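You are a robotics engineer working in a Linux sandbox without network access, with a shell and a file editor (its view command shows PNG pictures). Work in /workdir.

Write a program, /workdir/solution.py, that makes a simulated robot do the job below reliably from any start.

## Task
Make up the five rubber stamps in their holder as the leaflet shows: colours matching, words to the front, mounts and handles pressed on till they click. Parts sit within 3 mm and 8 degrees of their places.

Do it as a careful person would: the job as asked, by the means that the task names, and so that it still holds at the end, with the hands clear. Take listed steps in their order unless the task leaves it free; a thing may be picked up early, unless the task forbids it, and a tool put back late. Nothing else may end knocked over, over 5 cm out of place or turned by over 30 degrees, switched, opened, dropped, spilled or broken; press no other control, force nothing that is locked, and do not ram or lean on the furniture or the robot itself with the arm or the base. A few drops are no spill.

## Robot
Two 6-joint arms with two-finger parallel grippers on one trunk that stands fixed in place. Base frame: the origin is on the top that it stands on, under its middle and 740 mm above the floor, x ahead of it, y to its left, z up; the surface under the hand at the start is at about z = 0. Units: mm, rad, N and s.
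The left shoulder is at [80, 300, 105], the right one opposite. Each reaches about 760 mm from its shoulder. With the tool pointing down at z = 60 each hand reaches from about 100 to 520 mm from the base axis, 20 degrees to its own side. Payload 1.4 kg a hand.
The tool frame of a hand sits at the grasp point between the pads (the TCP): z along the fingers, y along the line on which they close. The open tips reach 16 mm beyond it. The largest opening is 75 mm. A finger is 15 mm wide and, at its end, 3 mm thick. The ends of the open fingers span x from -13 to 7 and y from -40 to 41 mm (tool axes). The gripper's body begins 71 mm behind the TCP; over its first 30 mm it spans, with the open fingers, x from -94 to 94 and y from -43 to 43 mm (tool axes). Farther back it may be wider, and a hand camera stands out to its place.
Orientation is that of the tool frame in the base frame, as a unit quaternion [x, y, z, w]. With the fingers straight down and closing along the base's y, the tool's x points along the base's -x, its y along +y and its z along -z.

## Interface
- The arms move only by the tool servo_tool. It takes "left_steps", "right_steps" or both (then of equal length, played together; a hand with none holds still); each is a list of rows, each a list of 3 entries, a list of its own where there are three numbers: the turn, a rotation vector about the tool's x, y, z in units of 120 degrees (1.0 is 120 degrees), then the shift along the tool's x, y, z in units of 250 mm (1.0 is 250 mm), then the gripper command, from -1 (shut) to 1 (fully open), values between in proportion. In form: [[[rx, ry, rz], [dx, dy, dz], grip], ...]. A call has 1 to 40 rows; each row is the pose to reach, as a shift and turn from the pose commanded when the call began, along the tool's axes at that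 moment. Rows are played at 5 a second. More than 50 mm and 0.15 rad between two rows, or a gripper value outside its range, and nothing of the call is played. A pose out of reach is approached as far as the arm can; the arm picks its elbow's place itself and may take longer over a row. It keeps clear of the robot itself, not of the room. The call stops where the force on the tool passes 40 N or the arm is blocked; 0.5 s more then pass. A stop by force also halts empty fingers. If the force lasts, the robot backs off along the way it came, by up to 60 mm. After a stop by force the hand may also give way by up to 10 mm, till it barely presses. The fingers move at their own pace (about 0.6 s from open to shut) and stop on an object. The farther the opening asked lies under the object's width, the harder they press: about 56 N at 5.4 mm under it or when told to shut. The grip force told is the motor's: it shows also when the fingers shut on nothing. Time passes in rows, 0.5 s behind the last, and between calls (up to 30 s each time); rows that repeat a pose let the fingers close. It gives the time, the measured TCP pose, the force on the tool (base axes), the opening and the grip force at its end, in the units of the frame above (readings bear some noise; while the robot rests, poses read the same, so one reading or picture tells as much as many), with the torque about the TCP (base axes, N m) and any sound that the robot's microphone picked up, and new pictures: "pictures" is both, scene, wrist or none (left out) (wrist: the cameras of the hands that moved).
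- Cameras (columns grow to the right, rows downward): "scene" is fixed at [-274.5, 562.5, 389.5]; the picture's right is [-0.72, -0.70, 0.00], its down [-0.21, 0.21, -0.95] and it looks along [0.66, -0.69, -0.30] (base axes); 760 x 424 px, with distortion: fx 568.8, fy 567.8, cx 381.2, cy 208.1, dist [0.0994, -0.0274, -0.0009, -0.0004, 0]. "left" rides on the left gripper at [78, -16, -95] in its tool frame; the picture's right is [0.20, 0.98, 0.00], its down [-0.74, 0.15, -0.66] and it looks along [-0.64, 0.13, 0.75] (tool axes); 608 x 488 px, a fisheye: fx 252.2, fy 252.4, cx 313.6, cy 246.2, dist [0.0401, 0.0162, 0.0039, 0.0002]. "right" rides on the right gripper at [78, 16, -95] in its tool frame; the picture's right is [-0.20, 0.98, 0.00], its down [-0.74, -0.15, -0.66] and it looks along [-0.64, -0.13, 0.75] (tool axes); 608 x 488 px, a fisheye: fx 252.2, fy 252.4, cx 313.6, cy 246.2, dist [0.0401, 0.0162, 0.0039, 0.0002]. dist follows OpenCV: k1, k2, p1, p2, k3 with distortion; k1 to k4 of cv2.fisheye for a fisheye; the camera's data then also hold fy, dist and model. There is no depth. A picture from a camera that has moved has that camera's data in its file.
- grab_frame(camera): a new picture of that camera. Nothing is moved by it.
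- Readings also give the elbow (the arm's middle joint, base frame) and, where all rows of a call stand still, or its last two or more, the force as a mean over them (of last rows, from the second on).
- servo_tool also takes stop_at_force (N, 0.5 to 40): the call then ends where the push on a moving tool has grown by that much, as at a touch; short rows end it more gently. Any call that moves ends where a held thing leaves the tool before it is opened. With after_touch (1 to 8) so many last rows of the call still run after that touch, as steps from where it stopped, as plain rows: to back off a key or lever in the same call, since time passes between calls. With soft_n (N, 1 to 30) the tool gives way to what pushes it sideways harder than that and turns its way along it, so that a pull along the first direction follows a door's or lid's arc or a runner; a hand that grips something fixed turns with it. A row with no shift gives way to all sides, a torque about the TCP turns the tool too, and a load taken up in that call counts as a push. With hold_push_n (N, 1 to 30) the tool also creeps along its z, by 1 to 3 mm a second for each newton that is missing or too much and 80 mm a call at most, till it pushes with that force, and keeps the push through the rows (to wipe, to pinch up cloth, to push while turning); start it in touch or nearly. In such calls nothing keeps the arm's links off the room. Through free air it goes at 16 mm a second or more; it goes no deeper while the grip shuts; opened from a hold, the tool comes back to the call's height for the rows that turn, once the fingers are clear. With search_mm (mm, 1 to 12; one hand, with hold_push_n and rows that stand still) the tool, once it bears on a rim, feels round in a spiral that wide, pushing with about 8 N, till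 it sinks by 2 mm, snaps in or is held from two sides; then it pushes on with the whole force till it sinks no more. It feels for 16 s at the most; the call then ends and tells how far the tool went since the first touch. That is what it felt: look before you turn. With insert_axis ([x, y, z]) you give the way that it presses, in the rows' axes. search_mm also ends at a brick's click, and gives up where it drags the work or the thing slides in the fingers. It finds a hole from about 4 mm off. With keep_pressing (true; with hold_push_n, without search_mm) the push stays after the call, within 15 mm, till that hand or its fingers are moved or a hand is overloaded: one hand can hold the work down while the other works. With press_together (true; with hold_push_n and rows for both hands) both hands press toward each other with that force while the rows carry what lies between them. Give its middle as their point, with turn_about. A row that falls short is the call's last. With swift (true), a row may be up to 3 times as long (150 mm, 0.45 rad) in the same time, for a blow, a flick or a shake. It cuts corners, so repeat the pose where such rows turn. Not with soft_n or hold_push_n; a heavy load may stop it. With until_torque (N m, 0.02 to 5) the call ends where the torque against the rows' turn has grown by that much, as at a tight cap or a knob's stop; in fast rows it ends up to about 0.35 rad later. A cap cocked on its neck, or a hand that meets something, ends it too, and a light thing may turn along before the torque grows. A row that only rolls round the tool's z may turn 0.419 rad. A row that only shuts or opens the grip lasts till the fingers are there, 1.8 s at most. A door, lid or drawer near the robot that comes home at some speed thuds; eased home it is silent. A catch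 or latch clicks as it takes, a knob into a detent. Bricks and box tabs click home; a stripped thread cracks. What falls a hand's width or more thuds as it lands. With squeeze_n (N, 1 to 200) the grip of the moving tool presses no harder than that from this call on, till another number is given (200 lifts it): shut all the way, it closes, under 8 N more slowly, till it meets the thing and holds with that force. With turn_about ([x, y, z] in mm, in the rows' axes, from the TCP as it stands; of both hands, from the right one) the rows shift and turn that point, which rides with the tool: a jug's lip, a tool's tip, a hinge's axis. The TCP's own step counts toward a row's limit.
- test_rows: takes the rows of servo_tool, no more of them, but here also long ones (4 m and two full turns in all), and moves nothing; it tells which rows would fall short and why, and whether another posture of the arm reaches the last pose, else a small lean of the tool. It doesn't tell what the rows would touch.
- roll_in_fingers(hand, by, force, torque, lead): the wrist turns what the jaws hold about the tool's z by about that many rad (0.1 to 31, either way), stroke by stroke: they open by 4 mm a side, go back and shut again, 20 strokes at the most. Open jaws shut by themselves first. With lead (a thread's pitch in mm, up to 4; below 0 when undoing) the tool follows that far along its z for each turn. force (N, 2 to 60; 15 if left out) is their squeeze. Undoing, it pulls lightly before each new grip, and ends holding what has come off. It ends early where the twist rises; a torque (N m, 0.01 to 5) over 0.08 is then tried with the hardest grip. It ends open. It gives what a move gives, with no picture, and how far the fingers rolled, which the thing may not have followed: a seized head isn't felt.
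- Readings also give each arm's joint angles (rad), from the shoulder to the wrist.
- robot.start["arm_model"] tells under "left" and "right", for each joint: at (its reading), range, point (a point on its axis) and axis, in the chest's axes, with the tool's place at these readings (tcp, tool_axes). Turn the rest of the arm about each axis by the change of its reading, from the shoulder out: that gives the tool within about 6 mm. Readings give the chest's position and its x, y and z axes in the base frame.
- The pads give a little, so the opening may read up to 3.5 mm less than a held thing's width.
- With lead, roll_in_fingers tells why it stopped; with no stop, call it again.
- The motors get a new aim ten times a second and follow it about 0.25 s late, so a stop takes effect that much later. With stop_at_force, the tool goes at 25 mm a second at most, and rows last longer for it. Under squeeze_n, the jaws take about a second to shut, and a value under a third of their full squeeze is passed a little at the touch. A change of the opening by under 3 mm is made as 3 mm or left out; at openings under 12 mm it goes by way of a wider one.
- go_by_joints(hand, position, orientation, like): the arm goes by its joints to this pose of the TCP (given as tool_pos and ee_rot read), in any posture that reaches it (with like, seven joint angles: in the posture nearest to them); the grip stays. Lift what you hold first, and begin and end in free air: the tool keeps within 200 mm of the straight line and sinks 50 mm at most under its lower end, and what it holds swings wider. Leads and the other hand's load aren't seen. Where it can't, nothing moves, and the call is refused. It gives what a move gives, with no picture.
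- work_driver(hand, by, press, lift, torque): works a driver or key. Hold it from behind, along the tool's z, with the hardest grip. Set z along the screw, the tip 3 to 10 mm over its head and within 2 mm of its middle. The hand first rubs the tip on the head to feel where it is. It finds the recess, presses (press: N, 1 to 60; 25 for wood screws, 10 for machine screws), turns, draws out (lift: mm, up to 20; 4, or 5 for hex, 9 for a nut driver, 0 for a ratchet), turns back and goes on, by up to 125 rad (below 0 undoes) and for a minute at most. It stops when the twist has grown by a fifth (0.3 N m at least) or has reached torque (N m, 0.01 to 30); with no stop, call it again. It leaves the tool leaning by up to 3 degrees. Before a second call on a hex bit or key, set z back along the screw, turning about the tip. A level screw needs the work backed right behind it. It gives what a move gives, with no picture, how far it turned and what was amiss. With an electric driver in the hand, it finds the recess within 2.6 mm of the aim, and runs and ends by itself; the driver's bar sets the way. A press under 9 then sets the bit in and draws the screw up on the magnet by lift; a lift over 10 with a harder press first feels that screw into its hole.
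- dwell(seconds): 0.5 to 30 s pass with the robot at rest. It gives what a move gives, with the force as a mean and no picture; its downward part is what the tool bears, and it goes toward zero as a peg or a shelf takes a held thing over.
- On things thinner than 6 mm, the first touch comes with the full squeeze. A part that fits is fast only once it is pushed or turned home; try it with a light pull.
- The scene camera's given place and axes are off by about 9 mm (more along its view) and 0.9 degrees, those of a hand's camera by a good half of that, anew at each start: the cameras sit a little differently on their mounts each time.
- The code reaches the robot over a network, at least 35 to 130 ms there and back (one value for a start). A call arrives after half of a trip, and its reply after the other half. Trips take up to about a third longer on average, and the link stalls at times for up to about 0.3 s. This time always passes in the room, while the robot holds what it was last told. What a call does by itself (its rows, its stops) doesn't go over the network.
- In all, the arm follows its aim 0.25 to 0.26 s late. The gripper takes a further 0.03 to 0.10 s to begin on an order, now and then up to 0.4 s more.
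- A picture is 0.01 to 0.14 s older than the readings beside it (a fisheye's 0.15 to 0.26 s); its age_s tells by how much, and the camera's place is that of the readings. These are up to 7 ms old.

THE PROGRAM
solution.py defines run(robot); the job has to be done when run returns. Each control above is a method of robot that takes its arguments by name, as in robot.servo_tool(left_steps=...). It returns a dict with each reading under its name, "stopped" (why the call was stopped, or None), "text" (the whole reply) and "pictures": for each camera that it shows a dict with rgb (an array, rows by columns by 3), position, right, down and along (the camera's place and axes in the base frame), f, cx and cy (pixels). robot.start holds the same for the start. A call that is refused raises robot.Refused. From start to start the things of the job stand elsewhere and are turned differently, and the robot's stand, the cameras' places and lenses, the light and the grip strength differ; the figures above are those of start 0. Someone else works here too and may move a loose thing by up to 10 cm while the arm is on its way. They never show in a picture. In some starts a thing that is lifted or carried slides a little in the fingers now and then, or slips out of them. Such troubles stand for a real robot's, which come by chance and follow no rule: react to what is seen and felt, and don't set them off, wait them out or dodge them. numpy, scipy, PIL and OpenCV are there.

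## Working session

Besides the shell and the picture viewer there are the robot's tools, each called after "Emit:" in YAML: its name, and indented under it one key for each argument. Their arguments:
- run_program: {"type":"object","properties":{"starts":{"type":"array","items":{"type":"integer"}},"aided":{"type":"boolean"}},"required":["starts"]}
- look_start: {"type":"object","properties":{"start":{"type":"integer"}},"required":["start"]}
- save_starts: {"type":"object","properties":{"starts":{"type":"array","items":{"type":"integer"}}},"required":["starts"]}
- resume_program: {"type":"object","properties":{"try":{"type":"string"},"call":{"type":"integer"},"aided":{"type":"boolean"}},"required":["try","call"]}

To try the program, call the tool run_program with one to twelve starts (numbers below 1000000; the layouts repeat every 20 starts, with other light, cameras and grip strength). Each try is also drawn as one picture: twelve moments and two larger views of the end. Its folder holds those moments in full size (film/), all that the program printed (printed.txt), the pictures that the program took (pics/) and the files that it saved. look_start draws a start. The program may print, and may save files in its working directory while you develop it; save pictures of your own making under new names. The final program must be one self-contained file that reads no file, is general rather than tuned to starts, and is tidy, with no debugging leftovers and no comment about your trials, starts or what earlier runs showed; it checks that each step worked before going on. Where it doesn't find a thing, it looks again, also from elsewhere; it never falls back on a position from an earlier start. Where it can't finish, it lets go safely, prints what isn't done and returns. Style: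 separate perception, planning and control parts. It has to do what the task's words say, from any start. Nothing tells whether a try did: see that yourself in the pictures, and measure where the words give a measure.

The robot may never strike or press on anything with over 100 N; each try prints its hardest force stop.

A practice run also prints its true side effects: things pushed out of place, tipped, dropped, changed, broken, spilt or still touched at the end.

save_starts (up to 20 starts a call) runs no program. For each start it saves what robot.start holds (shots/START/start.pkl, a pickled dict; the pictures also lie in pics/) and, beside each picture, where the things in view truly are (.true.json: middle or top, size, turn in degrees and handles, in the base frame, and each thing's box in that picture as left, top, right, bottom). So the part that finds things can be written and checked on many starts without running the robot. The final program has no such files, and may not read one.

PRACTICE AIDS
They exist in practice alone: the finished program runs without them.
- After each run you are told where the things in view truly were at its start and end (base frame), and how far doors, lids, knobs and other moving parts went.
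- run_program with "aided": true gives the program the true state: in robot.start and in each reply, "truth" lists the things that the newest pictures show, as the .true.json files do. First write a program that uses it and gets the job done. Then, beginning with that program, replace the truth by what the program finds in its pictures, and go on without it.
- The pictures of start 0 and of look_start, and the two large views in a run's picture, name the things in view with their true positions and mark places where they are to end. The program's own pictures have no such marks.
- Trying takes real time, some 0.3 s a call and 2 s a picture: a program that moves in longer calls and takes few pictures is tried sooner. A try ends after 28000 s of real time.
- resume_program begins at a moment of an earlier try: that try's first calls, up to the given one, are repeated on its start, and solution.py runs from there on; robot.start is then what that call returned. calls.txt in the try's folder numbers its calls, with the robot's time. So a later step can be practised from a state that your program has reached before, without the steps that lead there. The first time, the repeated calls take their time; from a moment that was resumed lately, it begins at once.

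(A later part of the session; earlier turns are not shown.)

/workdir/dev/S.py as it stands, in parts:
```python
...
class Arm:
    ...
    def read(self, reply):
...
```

```bash
cd /workdir; cat src/g_planning.py
```

```text
# ======================================================================================
# Planning
# ======================================================================================

# Spheres round the links in their own frames, as x, y, z and radius.
LINK_SPHERES = {2: np.array([(0, 0, 0, 48), (55, 0, 55, 48), (120, 0, 60, 38), (180, 0, 60, 38)]),
                3: np.array([(5, 0, 5, 50), (35, 0, -45, 42), (72, 0, -70, 46)]), 4: np.array([(0, 0, 0, 52)])}
# What the robot keeps apart by itself, as capsules: the link that each rides on, its two ends and its radius.
# Link 6 is the tool and link 7 the table; the capsules of the right arm are given.
INNER_CAPSULES = np.array([
    (7, -3, 0, 0, 0, 0, 21, 46), (7, -10, 0, 50, -2, 0, 79, 26), (7, 11, 0, 61, -140, 0, 488, 10),
    (7, 67, -374, 37, 67, -221, 37, 29), (7, 67, 374, 37, 67, 221, 37, 29),
    (0, 18, 0, -5, 7, -5, -4, 41), (1, 4, -3, 32, -52, 0, 245, 34)], float)
OUTER_CAPSULES = np.array([
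    (2, 58, 0, 60, 250, 0, 50, 42), (3, 85, -26, -62, 85, 13, -91, 20), (3, 5, 0, 5, 30, 0, -74, 32),
    (6, -10, 12, -122, 76, 10, -110, 14), (6, 83, 20, -105, 90, 21, -114, 19), (6, -86, -57, -75, -86, 57, -65, 17),
    *[(6, x0, sign * y0, z0, x1, sign * y1, z1, radius) for sign in (-1, 1) for x0, y0, z0, x1, y1, z1, radius
      in ((4, 38, 10, 5, 60, -64, 11), (-7, 37, 6, -77, 58, -64, 13), (-6, 50, -63, -79, 50, -61, 22))]], float)
SELF_MARGIN = 7.0
FINGER_TIPS = np.array([(-7.3, 0, 16.6), (7.3, 0, 16.6)])
TIP_HEIGHT = 4.8
LEANS, MAX_LEAN = (0, 7, 14, 22, 30, 37, 44, -10, -20, -30, -37, -44), 54 * DEG
SEAT_DEPTH = {'die': POCKET_DEPTH, 'mount': DIE_PEG, 'handle': HANDLE_PEG}
PICK_RISE, HOVER = 14.0, 25.0
PICK_GAP, RELEASE_GAP = 14.0, 8.0
TRAVEL_FLOOR, TRAVEL_MARGIN = 18.0, 14.0
PRESS_FORCES = (18, 23, 27, 31)
STAGING_COST, RESTAGING_COST, FAILURE_COST = 4.0, 25.0, 20.0
ARM_COST = {'left': 1.5, 'right': 0.0}
PARKED = {'left': (5, 170, 195, 22), 'right': (-28, 220, 195, 22)}

# Grasps of a part: tool poses in the part's frame, the widths between the fingers, and how awkward they are.
Grasps = namedtuple('Grasps', 'hold width cost')
# A move of a part to a pose in the frame of `onto`, which is None for the table.
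Transfer = namedtuple('Transfer', 'side hold width onto goal cost')


def other_side(side):
    return SIDES[side == SIDES[0]]


def polar_pose(side, bearing, radius, height, lean):
    """The tool pointing down and leaning outward, at a bearing in degrees from the arm's base."""
    return (shift(*ARM_BASE[side][:2]) @ turn(Z, np.multiply(bearing, DEG)) @ shift(radius, 0, height)
            @ turn(Y, -np.multiply(lean, DEG)) @ DOWN)


def parked_joints(side):
    return inverse(side, polar_pose(side, *PARKED[side]))


def lean_cost(tool):
    return (tilt(tool @ DOWN) / (20 * DEG)) ** 2


def approach(tool, rise):
    """The poses on the way to a tool pose: hovering, straight above it, and there."""
    above = moved(tool, Z * rise)
    return np.stack([above @ shift(z=-HOVER), above, tool])


def hand_spheres(side):
    """Spheres round a shut hand in the tool's frame, and how each moves along y as the fingers open."""
    finger = []
    for z in (14.5, 8, 0, -10, -22, -35, -48, -60, -72):
        back = np.interp(z, (-72, -40, 13.4), (-80, -53.5, -7.25))
        thickness = np.interp(z, (-55, -46, -12.2, 15), (25, 21.5, 7.5, 2.6))
        finger += [(7.3, 0, z, 0), (7.3, thickness, z, 0), (back / 2, thickness / 2 + 1.3, z, 0), (back, 1.3, z, 0)]
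    finger += [(-92, 0, -50, 0), (-92, 21, -50, 0), *[(x, 10.5, -61, 11) for x in (-81, -63, -45, -27)]]
    camera_y = camera_mount(side)[1, 3]
    body = [(x, y, -86, 15) for x in (-80, -55, -30, -8) for y in (-31, 0, 31)]
    body += [(84, camera_y, -106, 23), (50, camera_y, -108, 20), (15, 0, -112, 22), (-44, 0, -115, 36)]
    spheres = np.r_[finger, np.multiply(finger, (1, -1, 1, 1)), body]
    return spheres, np.repeat([0.5, -0.5, 0], (len(finger), len(finger), len(body)))


def place_capsules(side, capsules, frames):
    """Capsules as both ends and the radius, where the links have these frames."""
    links = np.stack([*frames, np.broadcast_to(np.eye(4), frames[0].shape)], -3)[..., capsules[:, 0].astype(int), :, :]
    ends = transform(links, capsules[:, 1:7].reshape(-1, 2, 3) * (1, 1 if side == 'right' else -1, 1))
    return ends[..., 0, :], ends[..., 1, :], capsules[:, 7]


def capsule_gap(these, those):
    """The least distance between two sets of capsules."""
    (a, b), (c, d) = (end[..., None, :] for end in these[:2]), (end[..., None, :, :] for end in those[:2])
    u, v, w = b - a, d - c, a - c
    uu, uv, vv, uw, vw = ((p * q).sum(-1) for p, q in ((u, u), (u, v), (v, v), (u, w), (v, w)))
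    s = np.clip((uv * vw - vv * uw) / (uu * vv - uv ** 2 + 1e-6), 0, 1)
    t = np.clip((uv * s + vw) / (vv + 1e-6), 0, 1)
    s = np.clip((uv * t - uw) / (uu + 1e-6), 0, 1)
    return (norm(w + u * s[..., None] - v * t[..., None], axis=-1) - these[2][:, None] - those[2]).min((-2, -1))


def self_gap(side, frames, outer=OUTER_CAPSULES):
    """How far the outer part of an arm is from its own inner part and from the robot's post."""
    return capsule_gap(place_capsules(side, outer, frames), place_capsules(side, INNER_CAPSULES, frames))


def corner_points(shape):
    steps = np.array(np.meshgrid((-1, 0, 1), (-1, 0, 1), (-1, 1))).reshape(3, -1).T
    return np.concatenate([transform(box, steps * half) for box, half in shape.boxes])


class Clearance:
    """How far one arm, with what it carries, stays from everything else; the other arm is taken as parked."""

    def __init__(self, world, side, leave_out=(), other_joints=None):
        self.world, self.side = world, side
        load = [thing for thing in world.things if thing.known and thing.parent == side and thing not in leave_out]
        self.boxes, rack = world.boxes([*leave_out, *load]), world.things[1]
        # Until a handle has been seen from near by, it may yet stand in any free hole of the rack.
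        for handle in [thing for thing in world.things if thing.kind == 'handle' and thing.parent is None and not thing.sure][:1]:
            self.boxes += [(world.pose(rack) @ hole @ box, half) for hole in world.free_holes() for box, half in handle.shape.boxes]
        self.hand, self.opens = hand_spheres(side)
        self.outer = OUTER_CAPSULES
        for thing in load:
            points = transform(world.local_pose(thing), corner_points(thing.shape))
            self.hand, self.opens = np.r_[self.hand, np.c_[points, 0 * points[:, 0]]], np.r_[self.opens, 0 * points[:, 0]]
            ends = transform(world.local_pose(thing), centre_of(thing.shape) + np.outer((-18, 18), Z if thing.kind == 'handle' else X))
            self.outer = np.r_[self.outer, [(6, *(ends * (1, 1 if side == 'right' else -1, 1)).ravel(), 28)]]
        other = other_side(side)
        frames = world.true_frames(other, parked_joints(other) if other_joints is None else other_joints)
        self.other_arm = place_capsules(other, np.r_[INNER_CAPSULES[-2:], OUTER_CAPSULES], frames)

    def at(self, joints, opening):
        """For each row of readings, the distances to things and to the robot itself, and the height of the lowest point.

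        The robot keeps clear of itself by its readings, so that distance is reckoned both ways.
        """
        frames = self.world.true_frames(self.side, joints)
        hand = self.hand[:, :3] + Y * (self.opens * np.reshape(opening, (-1, 1)))[..., None]
        radii = np.concatenate([self.hand[:, 3]] + [spheres[:, 3] for spheres in LINK_SPHERES.values()])
        points = np.concatenate([transform(frames[6], hand)] + [transform(frames[i], s[:, :3]) for i, s in LINK_SPHERES.items()], 1)
        own = [self_gap(self.side, link_frames(self.side, joints)) - SELF_MARGIN, self_gap(self.side, frames, self.outer) - 4,
               capsule_gap(place_capsules(self.side, self.outer, frames), self.other_arm) - SELF_MARGIN]
        own += [100 * norm((joints - barred) * (1, 1, 1, 0.5, 0.5, 0.2), axis=1) - 12 for barred in self.world.barred[self.side]]
        things = (self.near(points[:, radii == 0], points[:, radii > 0], radii) - radii).min(1)
        return things, np.min(own, axis=0), (points[..., 2] - radii).min(1)

    def near(self, fine, coarse, radii):
        """Distances to the boxes, leaving out those that are far from all the points."""
        distances = np.zeros((len(fine), len(radii)))
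        for points, columns, reach in ((fine, radii == 0, 30), (coarse, radii > 0, 80)):
            low, high = points.min((0, 1)) - reach, points.max((0, 1)) + reach
            close = [(box, half) for box, half in self.boxes
                     if (np.abs(box[:3, 3] - (low + high) / 2) < np.abs(box[:3, :3]) @ half + (high - low) / 2).all()]
            distances[:, columns] = Boxes(close).distance(points)
        return distances


def handle_grasps(pose):
    """Grasps round the knob of a handle or, where room is short, its neck: tool poses with their widths and costs."""
    axis = pose[:3, 2]
    ways = [(KNOB_MIDDLE, KNOB_WIDTH, lean, back, cost) for lean in LEANS for back, cost in ((7, 0), (12, 6))]
    if abs(axis[2]) > 0.9:
        closings = turn(axis, np.arange(0, 360, 15) * DEG)[:, :3, :3] @ pose[:3, 0]
    else:
        closings = np.outer((-1, 1), np.cross(Z, axis))
        ways += [(NECK_MIDDLE, NECK_WIDTH, lean, back, 30) for lean in LEANS if abs(lean) < 25 for back in (11, 13)]
    for closing, (middle, width, lean, back, cost) in product(unit(closings), ways):
        tool = moved(pointing_down(closing) @ turn(Y, -lean * DEG) @ shift(z=-back), transform(pose, middle))
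        yield moved(tool, Z * max(TIP_HEIGHT - transform(tool, FINGER_TIPS)[:, 2].min(), 0)), width, cost + 20 * closing[2] ** 2


def block_grasps(part, pose):
    """The same for a die or mount. The fingertips have to stay over the holder when a die is in its pocket."""
    (box, half), axes, upright = part.shape.boxes[0], pose[:3, :3].T, pose[2, 2] > 0.9
    for k, sign in product(np.flatnonzero(np.abs(axes[:, 2]) < 0.6), (-1, 1)):
        straight = pointing_down(sign * axes[k])
        long, tall = sorted({0, 1, 2} - {k}, key=lambda i: abs(axes[i, 2]))
        # Heights of the fingertips over the part's lower face, and their costs.
        levels = [(TIP_HEIGHT, 0), (half[tall] - 3, 1), (2 * half[tall] - 6, 4)] if half[tall] > 6 else [(POCKET_DEPTH + 0.7, 0), (4, 0), (POCKET_DEPTH + 2.3, 30)]
        for lean, offset, skew_by, (level, cost) in product(LEANS, (0, -0.35, 0.35, -0.7, 0.7), (0, -18, 18), levels):
            if skew_by and (lean < 30 or not upright) or level < TIP_HEIGHT and upright and abs(lean) < 20:
                continue
            spot = transform(pose, box[:3, 3]) + axes[long] * offset * half[long]
            tool = moved(turn(Z, skew_by * DEG) @ straight @ turn(Y, -lean * DEG) @ shift(z=-11), spot)
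            tool[2, 3] += spot[2] - half[tall] + level - transform(tool, FINGER_TIPS)[:, 2].min()
            yield tool, 2 * half[k], cost + 0.05 * level + (offset * half[long] / 7) ** 2 + 12 * bool(skew_by) + 20 * axes[k, 2] ** 2


def pointing_down(closing):
    along = unit(np.cross(closing, -Z))
    return make_pose(np.c_[along, closing, np.cross(along, closing)])


def grasps_of(part, pose):
    """The ways to take a part that has this pose, with the fingers coming from above."""
    tools, widths, costs = map(np.array, zip(*(handle_grasps(pose) if part.kind == 'handle' else block_grasps(part, pose))))
    return Grasps(inv(pose) @ tools, widths, costs - costs.min())


class Search:
    """Where to try next for an opening that may lie a little off where it is seen."""

    STEP, CAPTURE, SCATTER = 0.2, 0.75, 0.6
    SPOTS = np.moveaxis(np.mgrid[-22:23, -22:23], 0, -1) * STEP

    def __init__(self, doubt):
        self.belief = (1 + (norm(self.SPOTS, axis=-1) / doubt) ** 2 / 4) ** -3

    def best(self):
        return self.SPOTS.reshape(-1, 2)[cv2.GaussianBlur(self.belief, (0, 0), self.SCATTER / self.STEP).argmax()]

    def rule_out(self, spot):
        self.belief *= 1 - 0.9 / (1 + (norm(self.SPOTS - spot, axis=-1) / self.CAPTURE) ** 6)


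class Planner:
    """Chooses grasps, places and paths in the world as it is known."""

    def __init__(self, world):
        self.world = world
        self.holder = world.things[0]
        self.stagings, self.failed_grasps = Counter(), []

    def seat_of(self, part):
        """What a part belongs on, and its pose there."""
        if part.kind == 'die':
            return self.holder, shift(POCKET_X[part.colour], 0, HOLDER_SIZE[2] - POCKET_DEPTH)
        kind, height = ('die', DIE_HEIGHT) if part.kind == 'mount' else ('mount', MOUNT_HEIGHT - HANDLE_PEG)
        return next(thing for thing in self.world.things if (thing.kind, thing.colour) == (kind, part.colour)), shift(z=height)

    def seat_goals(self, part):
        """The same, with every way that the part may be turned there."""
        onto, seat = self.seat_of(part)
        return onto, seat @ turn(Z, np.arange(0, 360, 15 if part.kind == 'handle' else 360) * DEG)

    def is_at_seat(self, part):
        onto, seat = self.seat_of(part)
        return onto.known and part.known and sits_in(part, self.world.local_pose_in(part, onto), seat)

    # ---- how well an arm gets to a pose ----

    def reach_cost(self, side, tool, rise):
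        """The cost of nearing the joints' limits and of leaning, which weighs more at a seat."""
        if len(tool) > 1 and tool.size > 1e5:
            return np.concatenate([self.reach_cost(side, some, rise) for some in np.array_split(tool, 2)])
        room = joint_room(self.world.joints_for(side, approach(tool, rise))).min(0)
        cost = (np.maximum(0.25 - room, 0) / 0.09) ** 2 + lean_cost(tool) * (1 if rise == PICK_RISE else 3)
        return np.where(room > 0.04, cost, np.inf)

    def crowding_cost(self, clearance, tool, rise, opening):
        """For tool poses in reach, the cost of coming close to things on the way there."""
        cost = np.zeros(len(tool))
        for poses, width in zip(approach(tool, rise), (MAX_OPENING, opening, opening)):
            *gaps, height = clearance.at(self.world.joints_for(clearance.side, poses), np.minimum(width, MAX_OPENING))
            gap = np.minimum(*gaps)
            cost = np.maximum(cost, np.where((gap > 2) & (height > 3), (np.maximum(8 - gap, 0) / 2.5) ** 2, np.inf))
        return cost

    def pick_costs(self, side, part, pose, grasps):
        tools = pose @ grasps.hold
        cost = grasps.cost + self.reach_cost(side, tools, PICK_RISE)
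        for failed in self.failed_grasps:
            change = to_twist(inv(failed) @ tools)
            cost += FAILURE_COST / (1 + (norm(change[:, :3], axis=1) / 25) ** 4 + (norm(change[:, 3:], axis=1) / (12 * DEG)) ** 4)
        ok = np.isfinite(cost)
        if ok.any():
            cost[ok] += self.crowding_cost(Clearance(self.world, side, [part]), tools[ok], PICK_RISE, grasps.width[ok] + PICK_GAP)
        return cost

    def place_cost(self, clearance, part, onto, goal, hold, width):
        """The cost of putting a part down with one grasp."""
        tool, rise = (self.world.pose(onto) @ goal @ hold)[None], self.rise(part, onto)
        cost = self.reach_cost(clearance.side, tool, rise)[0]
        if np.isfinite(cost):
            lift = 0 if onto is None else 8
            cost += self.crowding_cost(clearance, moved(tool, Z * lift), rise - lift, width + RELEASE_GAP)[0]
            tips = transform(goal @ hold, FINGER_TIPS)[:, 2].min() - goal[2, 3]
            if onto is self.holder and tips < POCKET_DEPTH or onto in self.world.things[3:] and not self.can_press(clearance.side, tool[0]):
                return np.inf
        return cost

    def can_press(self, side, tool):
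        """Whether the arm may be aimed as far beyond a tool pose as the hardest press asks."""
        joints = self.world.joints_for(side, tool)
        joints = joints + PRESS_FORCES[-1] * give_under_load(link_frames(side, joints), tool[:3, 3])
        return joint_room(joints) > 0.02 and self_gap(side, link_frames(side, joints)) > SELF_MARGIN

    @staticmethod
    def rise(part, onto):
        return PICK_RISE if onto is None else SEAT_DEPTH[part.kind] + 10

    # ---- moving a part ----

    def cheapest(self, part, grasps, costs, onto, goals, goal_costs):
        """The best pair of a grasp and a goal; `costs` holds those of the grasps for each arm."""
        best = None
        for side, cost in costs.items() if len(goals) else ():
            ok = np.isfinite(cost) & (tilt(self.world.pose(onto) @ goals[0] @ grasps.hold @ DOWN) < MAX_LEAN)
            if onto is None:
                ok &= transform(goals[0] @ grasps.hold, FINGER_TIPS)[..., 2].min(1) > 3
            if not ok.any():
                continue
            own, cost = select(select(grasps, ok), np.argsort(cost[ok])[:300]), np.sort(cost[ok])[:300]
            clearance, base = Clearance(self.world, side, [part]), cost + goal_costs[:, None]
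            total = base + self.reach_cost(side, (self.world.pose(onto) @ goals)[:, None] @ own.hold, self.rise(part, onto))
            for _ in range(min(30 * len(cost), 200)):
                i, k = np.unravel_index(total.argmin(), total.shape)
                if total[i, k] >= (best.cost if best else np.inf):
                    break
                total[i, k] = np.inf
                full = base[i, k] + self.place_cost(clearance, part, onto, goals[i], own.hold[k], own.width[k])
                if full < (best.cost if best else np.inf):
                    best = Transfer(side, own.hold[k], own.width[k], onto, goals[i], full)
        return best

    def to_seat(self, part, grasps, costs):
        onto, goals = self.seat_goals(part)
        return self.cheapest(part, grasps, {side: cost + grasps.cost for side, cost in costs.items()}, onto, goals, np.zeros(len(goals)))

    def free_places(self, part):
        """Level poses on bare table, within the outline of the arms' bases and the things on it, and their costs."""
        others = [thing for thing in self.world.things if thing.known and thing is not part]
        corners = [self.world.pose(thing)[:2, 3] for thing in others] + [base[:2] for base in ARM_BASE.values()]
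        spots = np.array([(x, y, 0.0) for x in range(130, 480, 28) for y in range(-560, 300, 28)])
        room = Boxes(self.world.boxes([part])).distance(spots + 10 * Z)
        keep = (Delaunay(corners).find_simplex(spots[:, :2]) >= 0) & (room > 48)
        costs = (np.maximum(80 - room, 0) / 20) ** 2 + sum(norm(spots - self.world.middle(thing), axis=1) for thing in (part, self.holder) if thing.known) / 400
        best = np.flatnonzero(keep)[np.argsort(costs[keep])[:60]]
        places = make_pose(position=spots[best])[:, None] @ turn(Z, np.arange(0, 360, 30) * DEG)
        return places.reshape(-1, 4, 4), np.repeat(costs[best], 12) + STAGING_COST

    def to_table(self, part, grasps, costs):
        """The best place to set a part down so that it can be taken to its seat from there."""
        places, cost = self.free_places(part)
        goals = places @ resting_poses(part.kind, part.colour)[0]
        return self.cheapest(part, grasps, costs, None, goals, cost + self.onward_costs(part, goals))

    def tip_over(self, part, grasps, costs):
        """The best way to stand a part on an edge, as near to its usual way up as the hand can lean, to drop back from there."""
        (places, place_costs), best = self.free_places(part), None
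        # A hand can lean farthest at a middling distance from its arm's base.
        place_costs += np.min([((norm(places[:, :2, 3] - base[:2], axis=1) - 380) / 80) ** 2 for base in ARM_BASE.values()], axis=0)
        poses = (turn(Y, -np.array(LEANS) * DEG) @ DOWN)[:, None] @ inv(grasps.hold)
        poses = moved(poses, -transform(poses, centre_of(part.shape)[None])[..., 0, :])
        poses = moved(poses, -Z * transform(poses, corner_points(part.shape))[..., 2:].min(-2))
        left_over = np.abs(tilt(poses) - tilt(resting_poses(part.kind, part.colour)[0])) / DEG
        left_over[transform(poses @ grasps.hold, FINGER_TIPS)[..., 2].min(-1) < 3.5] = np.inf
        options = [(total[k], side, pose[k], k) for side, cost in costs.items()
                   for pose, total in zip(poses, cost + 20 + np.maximum(left_over, 30)) for k in np.argsort(total)[:4]]
        for total, side, pose, k in sorted(options, key=lambda option: option[0]):
            if total + place_costs.min(initial=np.inf) >= (best.cost if best else np.inf):
                break
            found = self.cheapest(part, select(grasps, [k]), {side: np.array([total])}, None, places @ pose, place_costs)
            best = min(filter(None, (best, found)), key=lambda transfer: transfer.cost, default=None)
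        return best

    def out_of_hand(self, part, width):
        """A pose to leave the part in the hand in, or None."""
        grasps = Grasps(inv(self.world.local_pose(part))[None], np.array([width]), np.zeros(1))
        costs = {part.parent: np.zeros(1)}
        transfer = self.holder.known and self.to_table(part, grasps, costs) or self.tip_over(part, grasps, costs)
        return transfer and transfer.goal

    def onward_costs(self, part, poses):
        """Roughly what it will cost to take a part from each of these poses to its seat."""
        grasps = grasps_of(part, resting_poses(part.kind, part.colour)[0])
        onto, goals = self.seat_goals(part)
        costs = np.full(len(poses), 60.0)
        for side in SIDES:
            tools = (self.world.pose(onto) @ goals)[:, None] @ grasps.hold
            there = 2 * grasps.cost + self.reach_cost(side, tools, self.rise(part, onto)).min(0) + ARM_COST[side]
            best = np.argsort(there)[:16]
            costs = np.minimum(costs, (there[best] + self.reach_cost(side, poses[:, None] @ grasps.hold[best], PICK_RISE)).min(1))
        return costs

    def transfer(self, part):
        """The next move for a part that lies somewhere: to its seat, or to a better place first."""
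        pose = self.world.pose(part)
        grasps = grasps_of(part, pose)
        costs = {side: self.pick_costs(side, part, pose, grasps) + ARM_COST[side] for side in SIDES}
        direct = self.to_seat(part, grasps, costs)
        reluctance = RESTAGING_COST * self.stagings[part]
        if direct and direct.cost < STAGING_COST + 2 + reluctance:
            return direct
        staged = self.to_table(part, grasps, costs)
        if direct and not (staged and staged.cost + reluctance < direct.cost):
            return direct
        return staged or self.tip_over(part, grasps, costs)

    def in_place(self, part):
        """The best grasp to press on a part where it is, or None."""
        pose = self.world.pose(part)
        grasps = grasps_of(part, pose)
        costs = {side: self.pick_costs(side, part, pose, grasps) + 2 * (grasps.cost + lean_cost(pose @ grasps.hold)) for side in SIDES}
        options = (Transfer(side, grasps.hold[i], grasps.width[i], None, None, cost[i] + ARM_COST[side])
                   for side, cost in costs.items() for i in np.flatnonzero(np.isfinite(cost)))
        return next((grasp for grasp in sorted(options, key=lambda grasp: grasp.cost) if self.can_press(grasp.side, pose @ grasp.hold)), None)

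    # ---- moving an empty hand ----

    def is_roomy(self, side, joints):
        """For each row of readings, whether an open hand stands well clear of everything there."""
        ok = (joint_room(joints) > 0.08) & (joints[:, 2] > 0.68)
        if ok.any():
            gap, own_gap, height = Clearance(self.world, side).at(joints[ok], MAX_OPENING)
            ok[ok] = (gap > 18) & (own_gap > 12) & (height > 40)
        return ok

    def viewpoint(self, spot, leave_out, tried):
        """An arm and a tool pose for a close, open look at a spot, away from the eyes already tried."""
        blockers, options = Boxes(self.world.boxes(leave_out)), []
        around = spot + np.array([(0, 0, 0), (18, 0, 0), (-18, 0, 0), (0, 18, 0), (0, -18, 0)])
        for side in SIDES:
            bearing = np.arctan2(*(spot - ARM_BASE[side])[1::-1])
            swing, lean, distance = (grid.ravel() for grid in np.meshgrid((0, -35, 35, -70, 70), (0, 14, 28, 40), (175, 215, 270, 340)))
            turns = turn(Z, bearing + swing * DEG) @ turn(Y, -lean * DEG) @ DOWN
            eyes = spot - distance[:, None] * (turns[:, :3, :3] @ unit(np.array([-0.36, 0, 0.93])))
            tools = make_pose(position=eyes) @ turns @ shift(*-camera_mount(side)[:3, 3])
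            joints = self.world.joints_for(side, tools)
            for i in np.flatnonzero(self.is_roomy(side, joints)):
                cost = distance[i] + 1.5 * lean[i] + 0.3 * abs(swing[i]) + 20 * (side == 'left') + 300 * blockers.hide(eyes[i], around).mean()
                options.append((cost + sum(max(0, 300 - 2.5 * norm(eyes[i] - eye)) for eye in tried), side, tools[i]))
        return min(options, key=lambda option: option[0])[1:] if options else None

    def route(self, side, goal, opening):
        """Readings of the joints that lead to the goal by straight moves with room to spare, or None."""
        ends = np.array([self.world.joints[side], goal])
        raised = []
        for joints in (*ends, ends.mean(0)):
            tool, outward = self.world.true_frames(side, joints)[-1], turn(Z, joints[0])[:3, 0]
            for rise, inward, lean in product((15, 35, 60, 95), (0, 45), (0, 15)):
                turned = turn(np.cross(outward, Z), lean * DEG) @ tool
                raised.append(make_pose(turned[:3, :3], tool[:3, 3] + Z * rise - outward * inward))
        bearing, radius, height = (grid.ravel() for grid in np.meshgrid(np.arange(-140, 141, 20), (200, 310), (130, 190)))
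        ring = inverse(side, polar_pose(side, bearing, radius, height, 20))
        ring[:, 5] = ends[:, 5].mean()
        vias = np.r_[self.world.joints_for(side, np.array(raised)), ring]
        vias = vias[joint_room(vias) > 0.05]
        clearance = Clearance(self.world, side, (), self.world.joints[other_side(side)])

        def spare(joints):
            gap, own_gap, lowest = clearance.at(joints, opening)
            return np.min([gap, own_gap + TRAVEL_MARGIN - 3, lowest - TRAVEL_FLOOR], axis=0)

        def is_clear(start, end):
            joints = np.linspace(start, end, int(np.abs(end - start).sum() / 0.035) + 2)
            away = cdist(forward(side, joints)[:, :3, 3], places[:2])
            return (spare(joints) > np.minimum((at_ends - 1 + 0.1 * away).min(1), TRAVEL_MARGIN)).all()

        nodes = np.r_[ends, vias[spare(vias) > TRAVEL_MARGIN]]
        places, at_ends = forward(side, nodes)[:, :3, 3], spare(ends)
        lengths, checked = cdist(places, places) + 40 * cdist(nodes, nodes) + 30, set()
        while True:
            before = dijkstra(lengths, indices=1, return_predecessors=True)[1]
            if before[0] < 0:
                return None
            path = [0]
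            while path[-1] != 1:
                path.append(before[path[-1]])
            for a, b in zip(path, path[1:]):
                if (a, b) not in checked and not is_clear(nodes[a], nodes[b]):
                    lengths[a, b] = lengths[b, a] = np.inf
                    break
                checked.add((a, b))
            else:
                return nodes[path[1:]]
```

```bash
cd /workdir; awk 'length>130 {print FILENAME":"FNR": "length": "$0}' src/*.py; python - <<'E'
import ast,glob,re,collections
s=''.join(open(f).read() for f in sorted(glob.glob('/workdir/src/[a-z]_*.py')))
t=ast.parse(s)
names=[]
for n in ast.walk(t):
    if isinstance(n,(ast.FunctionDef,ast.ClassDef)): names.append(n.name)
    if isinstance(n,(ast.Import,ast.ImportFrom)): names+= [a.asname or a.name for a in n.names]
    if isinstance(n,ast.Name) and isinstance(n.ctx,ast.Store): names.append(n.id)
    if isinstance(n,ast.Attribute) and isinstance(n.ctx,ast.Store): names.append(n.attr)
    if isinstance(n,ast.arg): names.append(n.arg)
print([n for n in set(names) if len(re.findall(r'\b%s\b'%n,s))<2])
for f in ast.walk(t):
    if isinstance(f,ast.FunctionDef):
        st={n.id for n in ast.walk(f) if isinstance(n,ast.Name) and isinstance(n.ctx,ast.Store)}|{a.arg for a in f.args.args}
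        ld={n.id for n in ast.walk(f) if isinstance(n,ast.Name) and isinstance(n.ctx,ast.Load)}
        u={x for x in st-ld if not x.startswith('_') and x!='self'}
        if u: print(f.name,u)
E
```

```text
src/b_shapes.py:75: 136:             self.edges.append(np.r_[centre + radius * outward, np.cross(Z, outward) * radius / 5, plain * outward, normal, 0 * Z, line])
src/d_world.py:100: 134:         return self.hand_frame(of, np.concatenate([self.joints[of], *(self.error((of, name)) for name in self.ARM_ERRORS)]).tobytes())
src/d_world.py:130: 135:         return [thing] + [rider for other in self.things if other.known and other.parent is thing for rider in self.with_riders(other)]
src/e_vision.py:80: 131:         for part in np.array_split(pixels[np.argsort(shape.patches.point[:, 0])], 1 + int(np.ptp(shape.patches.point[:, 0]) / 90)):
src/e_vision.py:243: 144:     grid = np.dstack(np.meshgrid(np.arange(3 - x, x - 3, 0.5), np.linspace(6.5, y - 3, 5), DIE_HEIGHT if thing.kind == 'die' else MOUNT_HEIGHT))
src/f_perception.py:77: 134:         blur = np.sqrt(np.trace(covariance[:3, :3]) + 400 * np.trace(covariance[3:, 3:])) * picture.focal[0] / norm(frame.pose[:3, 3])
src/f_perception.py:160: 133:         entered = self.follow_held(picture, part, 25 * CREEP) >= 0 and sits_in(part, self.world.local_pose_in(part, onto), goal, 4.5)
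src/f_perception.py:171: 132:         return self.world.correct(lambda: self.world.frame(part).seen_from(self.world.frame(part.parent)), level, rows, np.zeros(6))
src/f_perception.py:200: 138:         if thing in self.parts and agreement < max(self.colours_agree(picture, thing, repainted=colour) for colour in COLOURS[:4]) - 0.25:
src/f_perception.py:223: 137:         return float(colour_score(picture, select(Patches(point, area, material), mask), pose[None], picture.unclaimed)[0] * mask.mean())
src/f_perception.py:232: 153:         return float((np.maximum(evidence(sample(picture.colour, pixels), MATERIALS.index(thing.colour)), 0) * sample(picture.unclaimed, pixels)).mean())
src/f_perception.py:322: 139:         found = search_pose(picture, thing.shape, guess.pose, covariance, blockers, picture.unclaimed, 200 if thing in self.parts else 700)
src/f_perception.py:342: 138:         fit = fit_edges(picture, thing.shape, seen, (frame.pose, self.world.uncertainty(frame)), self.blockers(picture, thing), (3, 2, 2))
src/f_perception.py:354: 150:         sightings.sort(key=lambda sighting: -sighting.score - weight * sum(self.colours_agree(picture, thing, sighting.pose) for picture in pictures))
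src/f_perception.py:387: 131:                                        for picture, to_camera in views) for some in np.array_split(poses, 1 + len(poses) // 2000)])
src/f_perception.py:428: 131:         bearing, distance, across = np.meshgrid(np.arange(-60, 81, 4) * DEG, np.arange(200, 800, 11.0), np.arange(-600, 501, 30.0))
src/f_perception.py:436: 131:             poses = (poses[:, None] @ from_twist(random.normal(size=(30, 6)) * (15, 5, 0, 0, 0, 2 * DEG) * size)).reshape(-1, 4, 4)
src/f_perception.py:450: 153:             seen += np.maximum(evidence(sample(picture.colour, pixels)[..., None, :], own).mean(0), 0) * sample(picture.usable, pixels).min(0)[..., None]
src/f_perception.py:452: 141:         scores = np.array([np.max([cv2.warpAffine(seen, np.c_[np.eye(2), -hole[:2, 3] / step], seen.shape[:2]) for hole in holes], 0).sum(-1)
src/f_perception.py:472: 148:             scores = [colour_score(picture, handle.shape.patches, inv(self.camera(picture)) @ pose @ holes, picture.usable) for picture in pictures]
src/f_perception.py:490: 133:             self.keep_best([partial(self.follow, picture, self.holder) for picture in by_side['left']], by_side['left'], self.holder)
src/f_perception.py:504: 137:             self.find_alike([part for part in self.parts if part.colour == colour and part.kind != 'mount' and not part.known], pictures)
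src/g_planning.py:114: 132:             self.boxes += [(world.pose(rack) @ hole @ box, half) for hole in world.free_holes() for box, half in handle.shape.boxes]
src/g_planning.py:120: 135:             ends = transform(world.local_pose(thing), centre_of(thing.shape) + np.outer((-18, 18), Z if thing.kind == 'handle' else X))
src/g_planning.py:134: 132:         points = np.concatenate([transform(frames[6], hand)] + [transform(frames[i], s[:, :3]) for i, s in LINK_SPHERES.items()], 1)
src/g_planning.py:173: 163:         levels = [(TIP_HEIGHT, 0), (half[tall] - 3, 1), (2 * half[tall] - 6, 4)] if half[tall] > 6 else [(POCKET_DEPTH + 0.7, 0), (4, 0), (POCKET_DEPTH + 2.3, 30)]
src/g_planning.py:180: 133:             yield tool, 2 * half[k], cost + 0.05 * level + (offset * half[long] / 7) ** 2 + 12 * bool(skew_by) + 20 * axes[k, 2] ** 2
src/g_planning.py:272: 140:             if onto is self.holder and tips < POCKET_DEPTH or onto in self.world.things[3:] and not self.can_press(clearance.side, tool[0]):
src/g_planning.py:312: 137:         return self.cheapest(part, grasps, {side: cost + grasps.cost for side, cost in costs.items()}, onto, goals, np.zeros(len(goals)))
src/g_planning.py:321: 160:         costs = (np.maximum(80 - room, 0) / 20) ** 2 + sum(norm(spots - self.world.middle(thing), axis=1) for thing in (part, self.holder) if thing.known) / 400
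src/g_planning.py:336: 132:         place_costs += np.min([((norm(places[:, :2, 3] - base[:2], axis=1) - 380) / 80) ** 2 for base in ARM_BASE.values()], axis=0)
src/g_planning.py:388: 135:         costs = {side: self.pick_costs(side, part, pose, grasps) + 2 * (grasps.cost + lean_cost(pose @ grasps.hold)) for side in SIDES}
src/g_planning.py:391: 142:         return next((grasp for grasp in sorted(options, key=lambda grasp: grasp.cost) if self.can_press(grasp.side, pose @ grasp.hold)), None)
src/g_planning.py:409: 136:             swing, lean, distance = (grid.ravel() for grid in np.meshgrid((0, -35, 35, -70, 70), (0, 14, 28, 40), (175, 215, 270, 340)))
src/g_planning.py:415: 142:                 cost = distance[i] + 1.5 * lean[i] + 0.3 * abs(swing[i]) + 20 * (side == 'left') + 300 * blockers.hide(eyes[i], around).mean()
src/i_job.py:62: 134:                 arm.swing(inverse(side, polar_pose(side, arm.joints[0] / DEG, PARKED[side][1] + 20, max(arm.reading[2, 3], 140), 20)))
['_cache_key']
```

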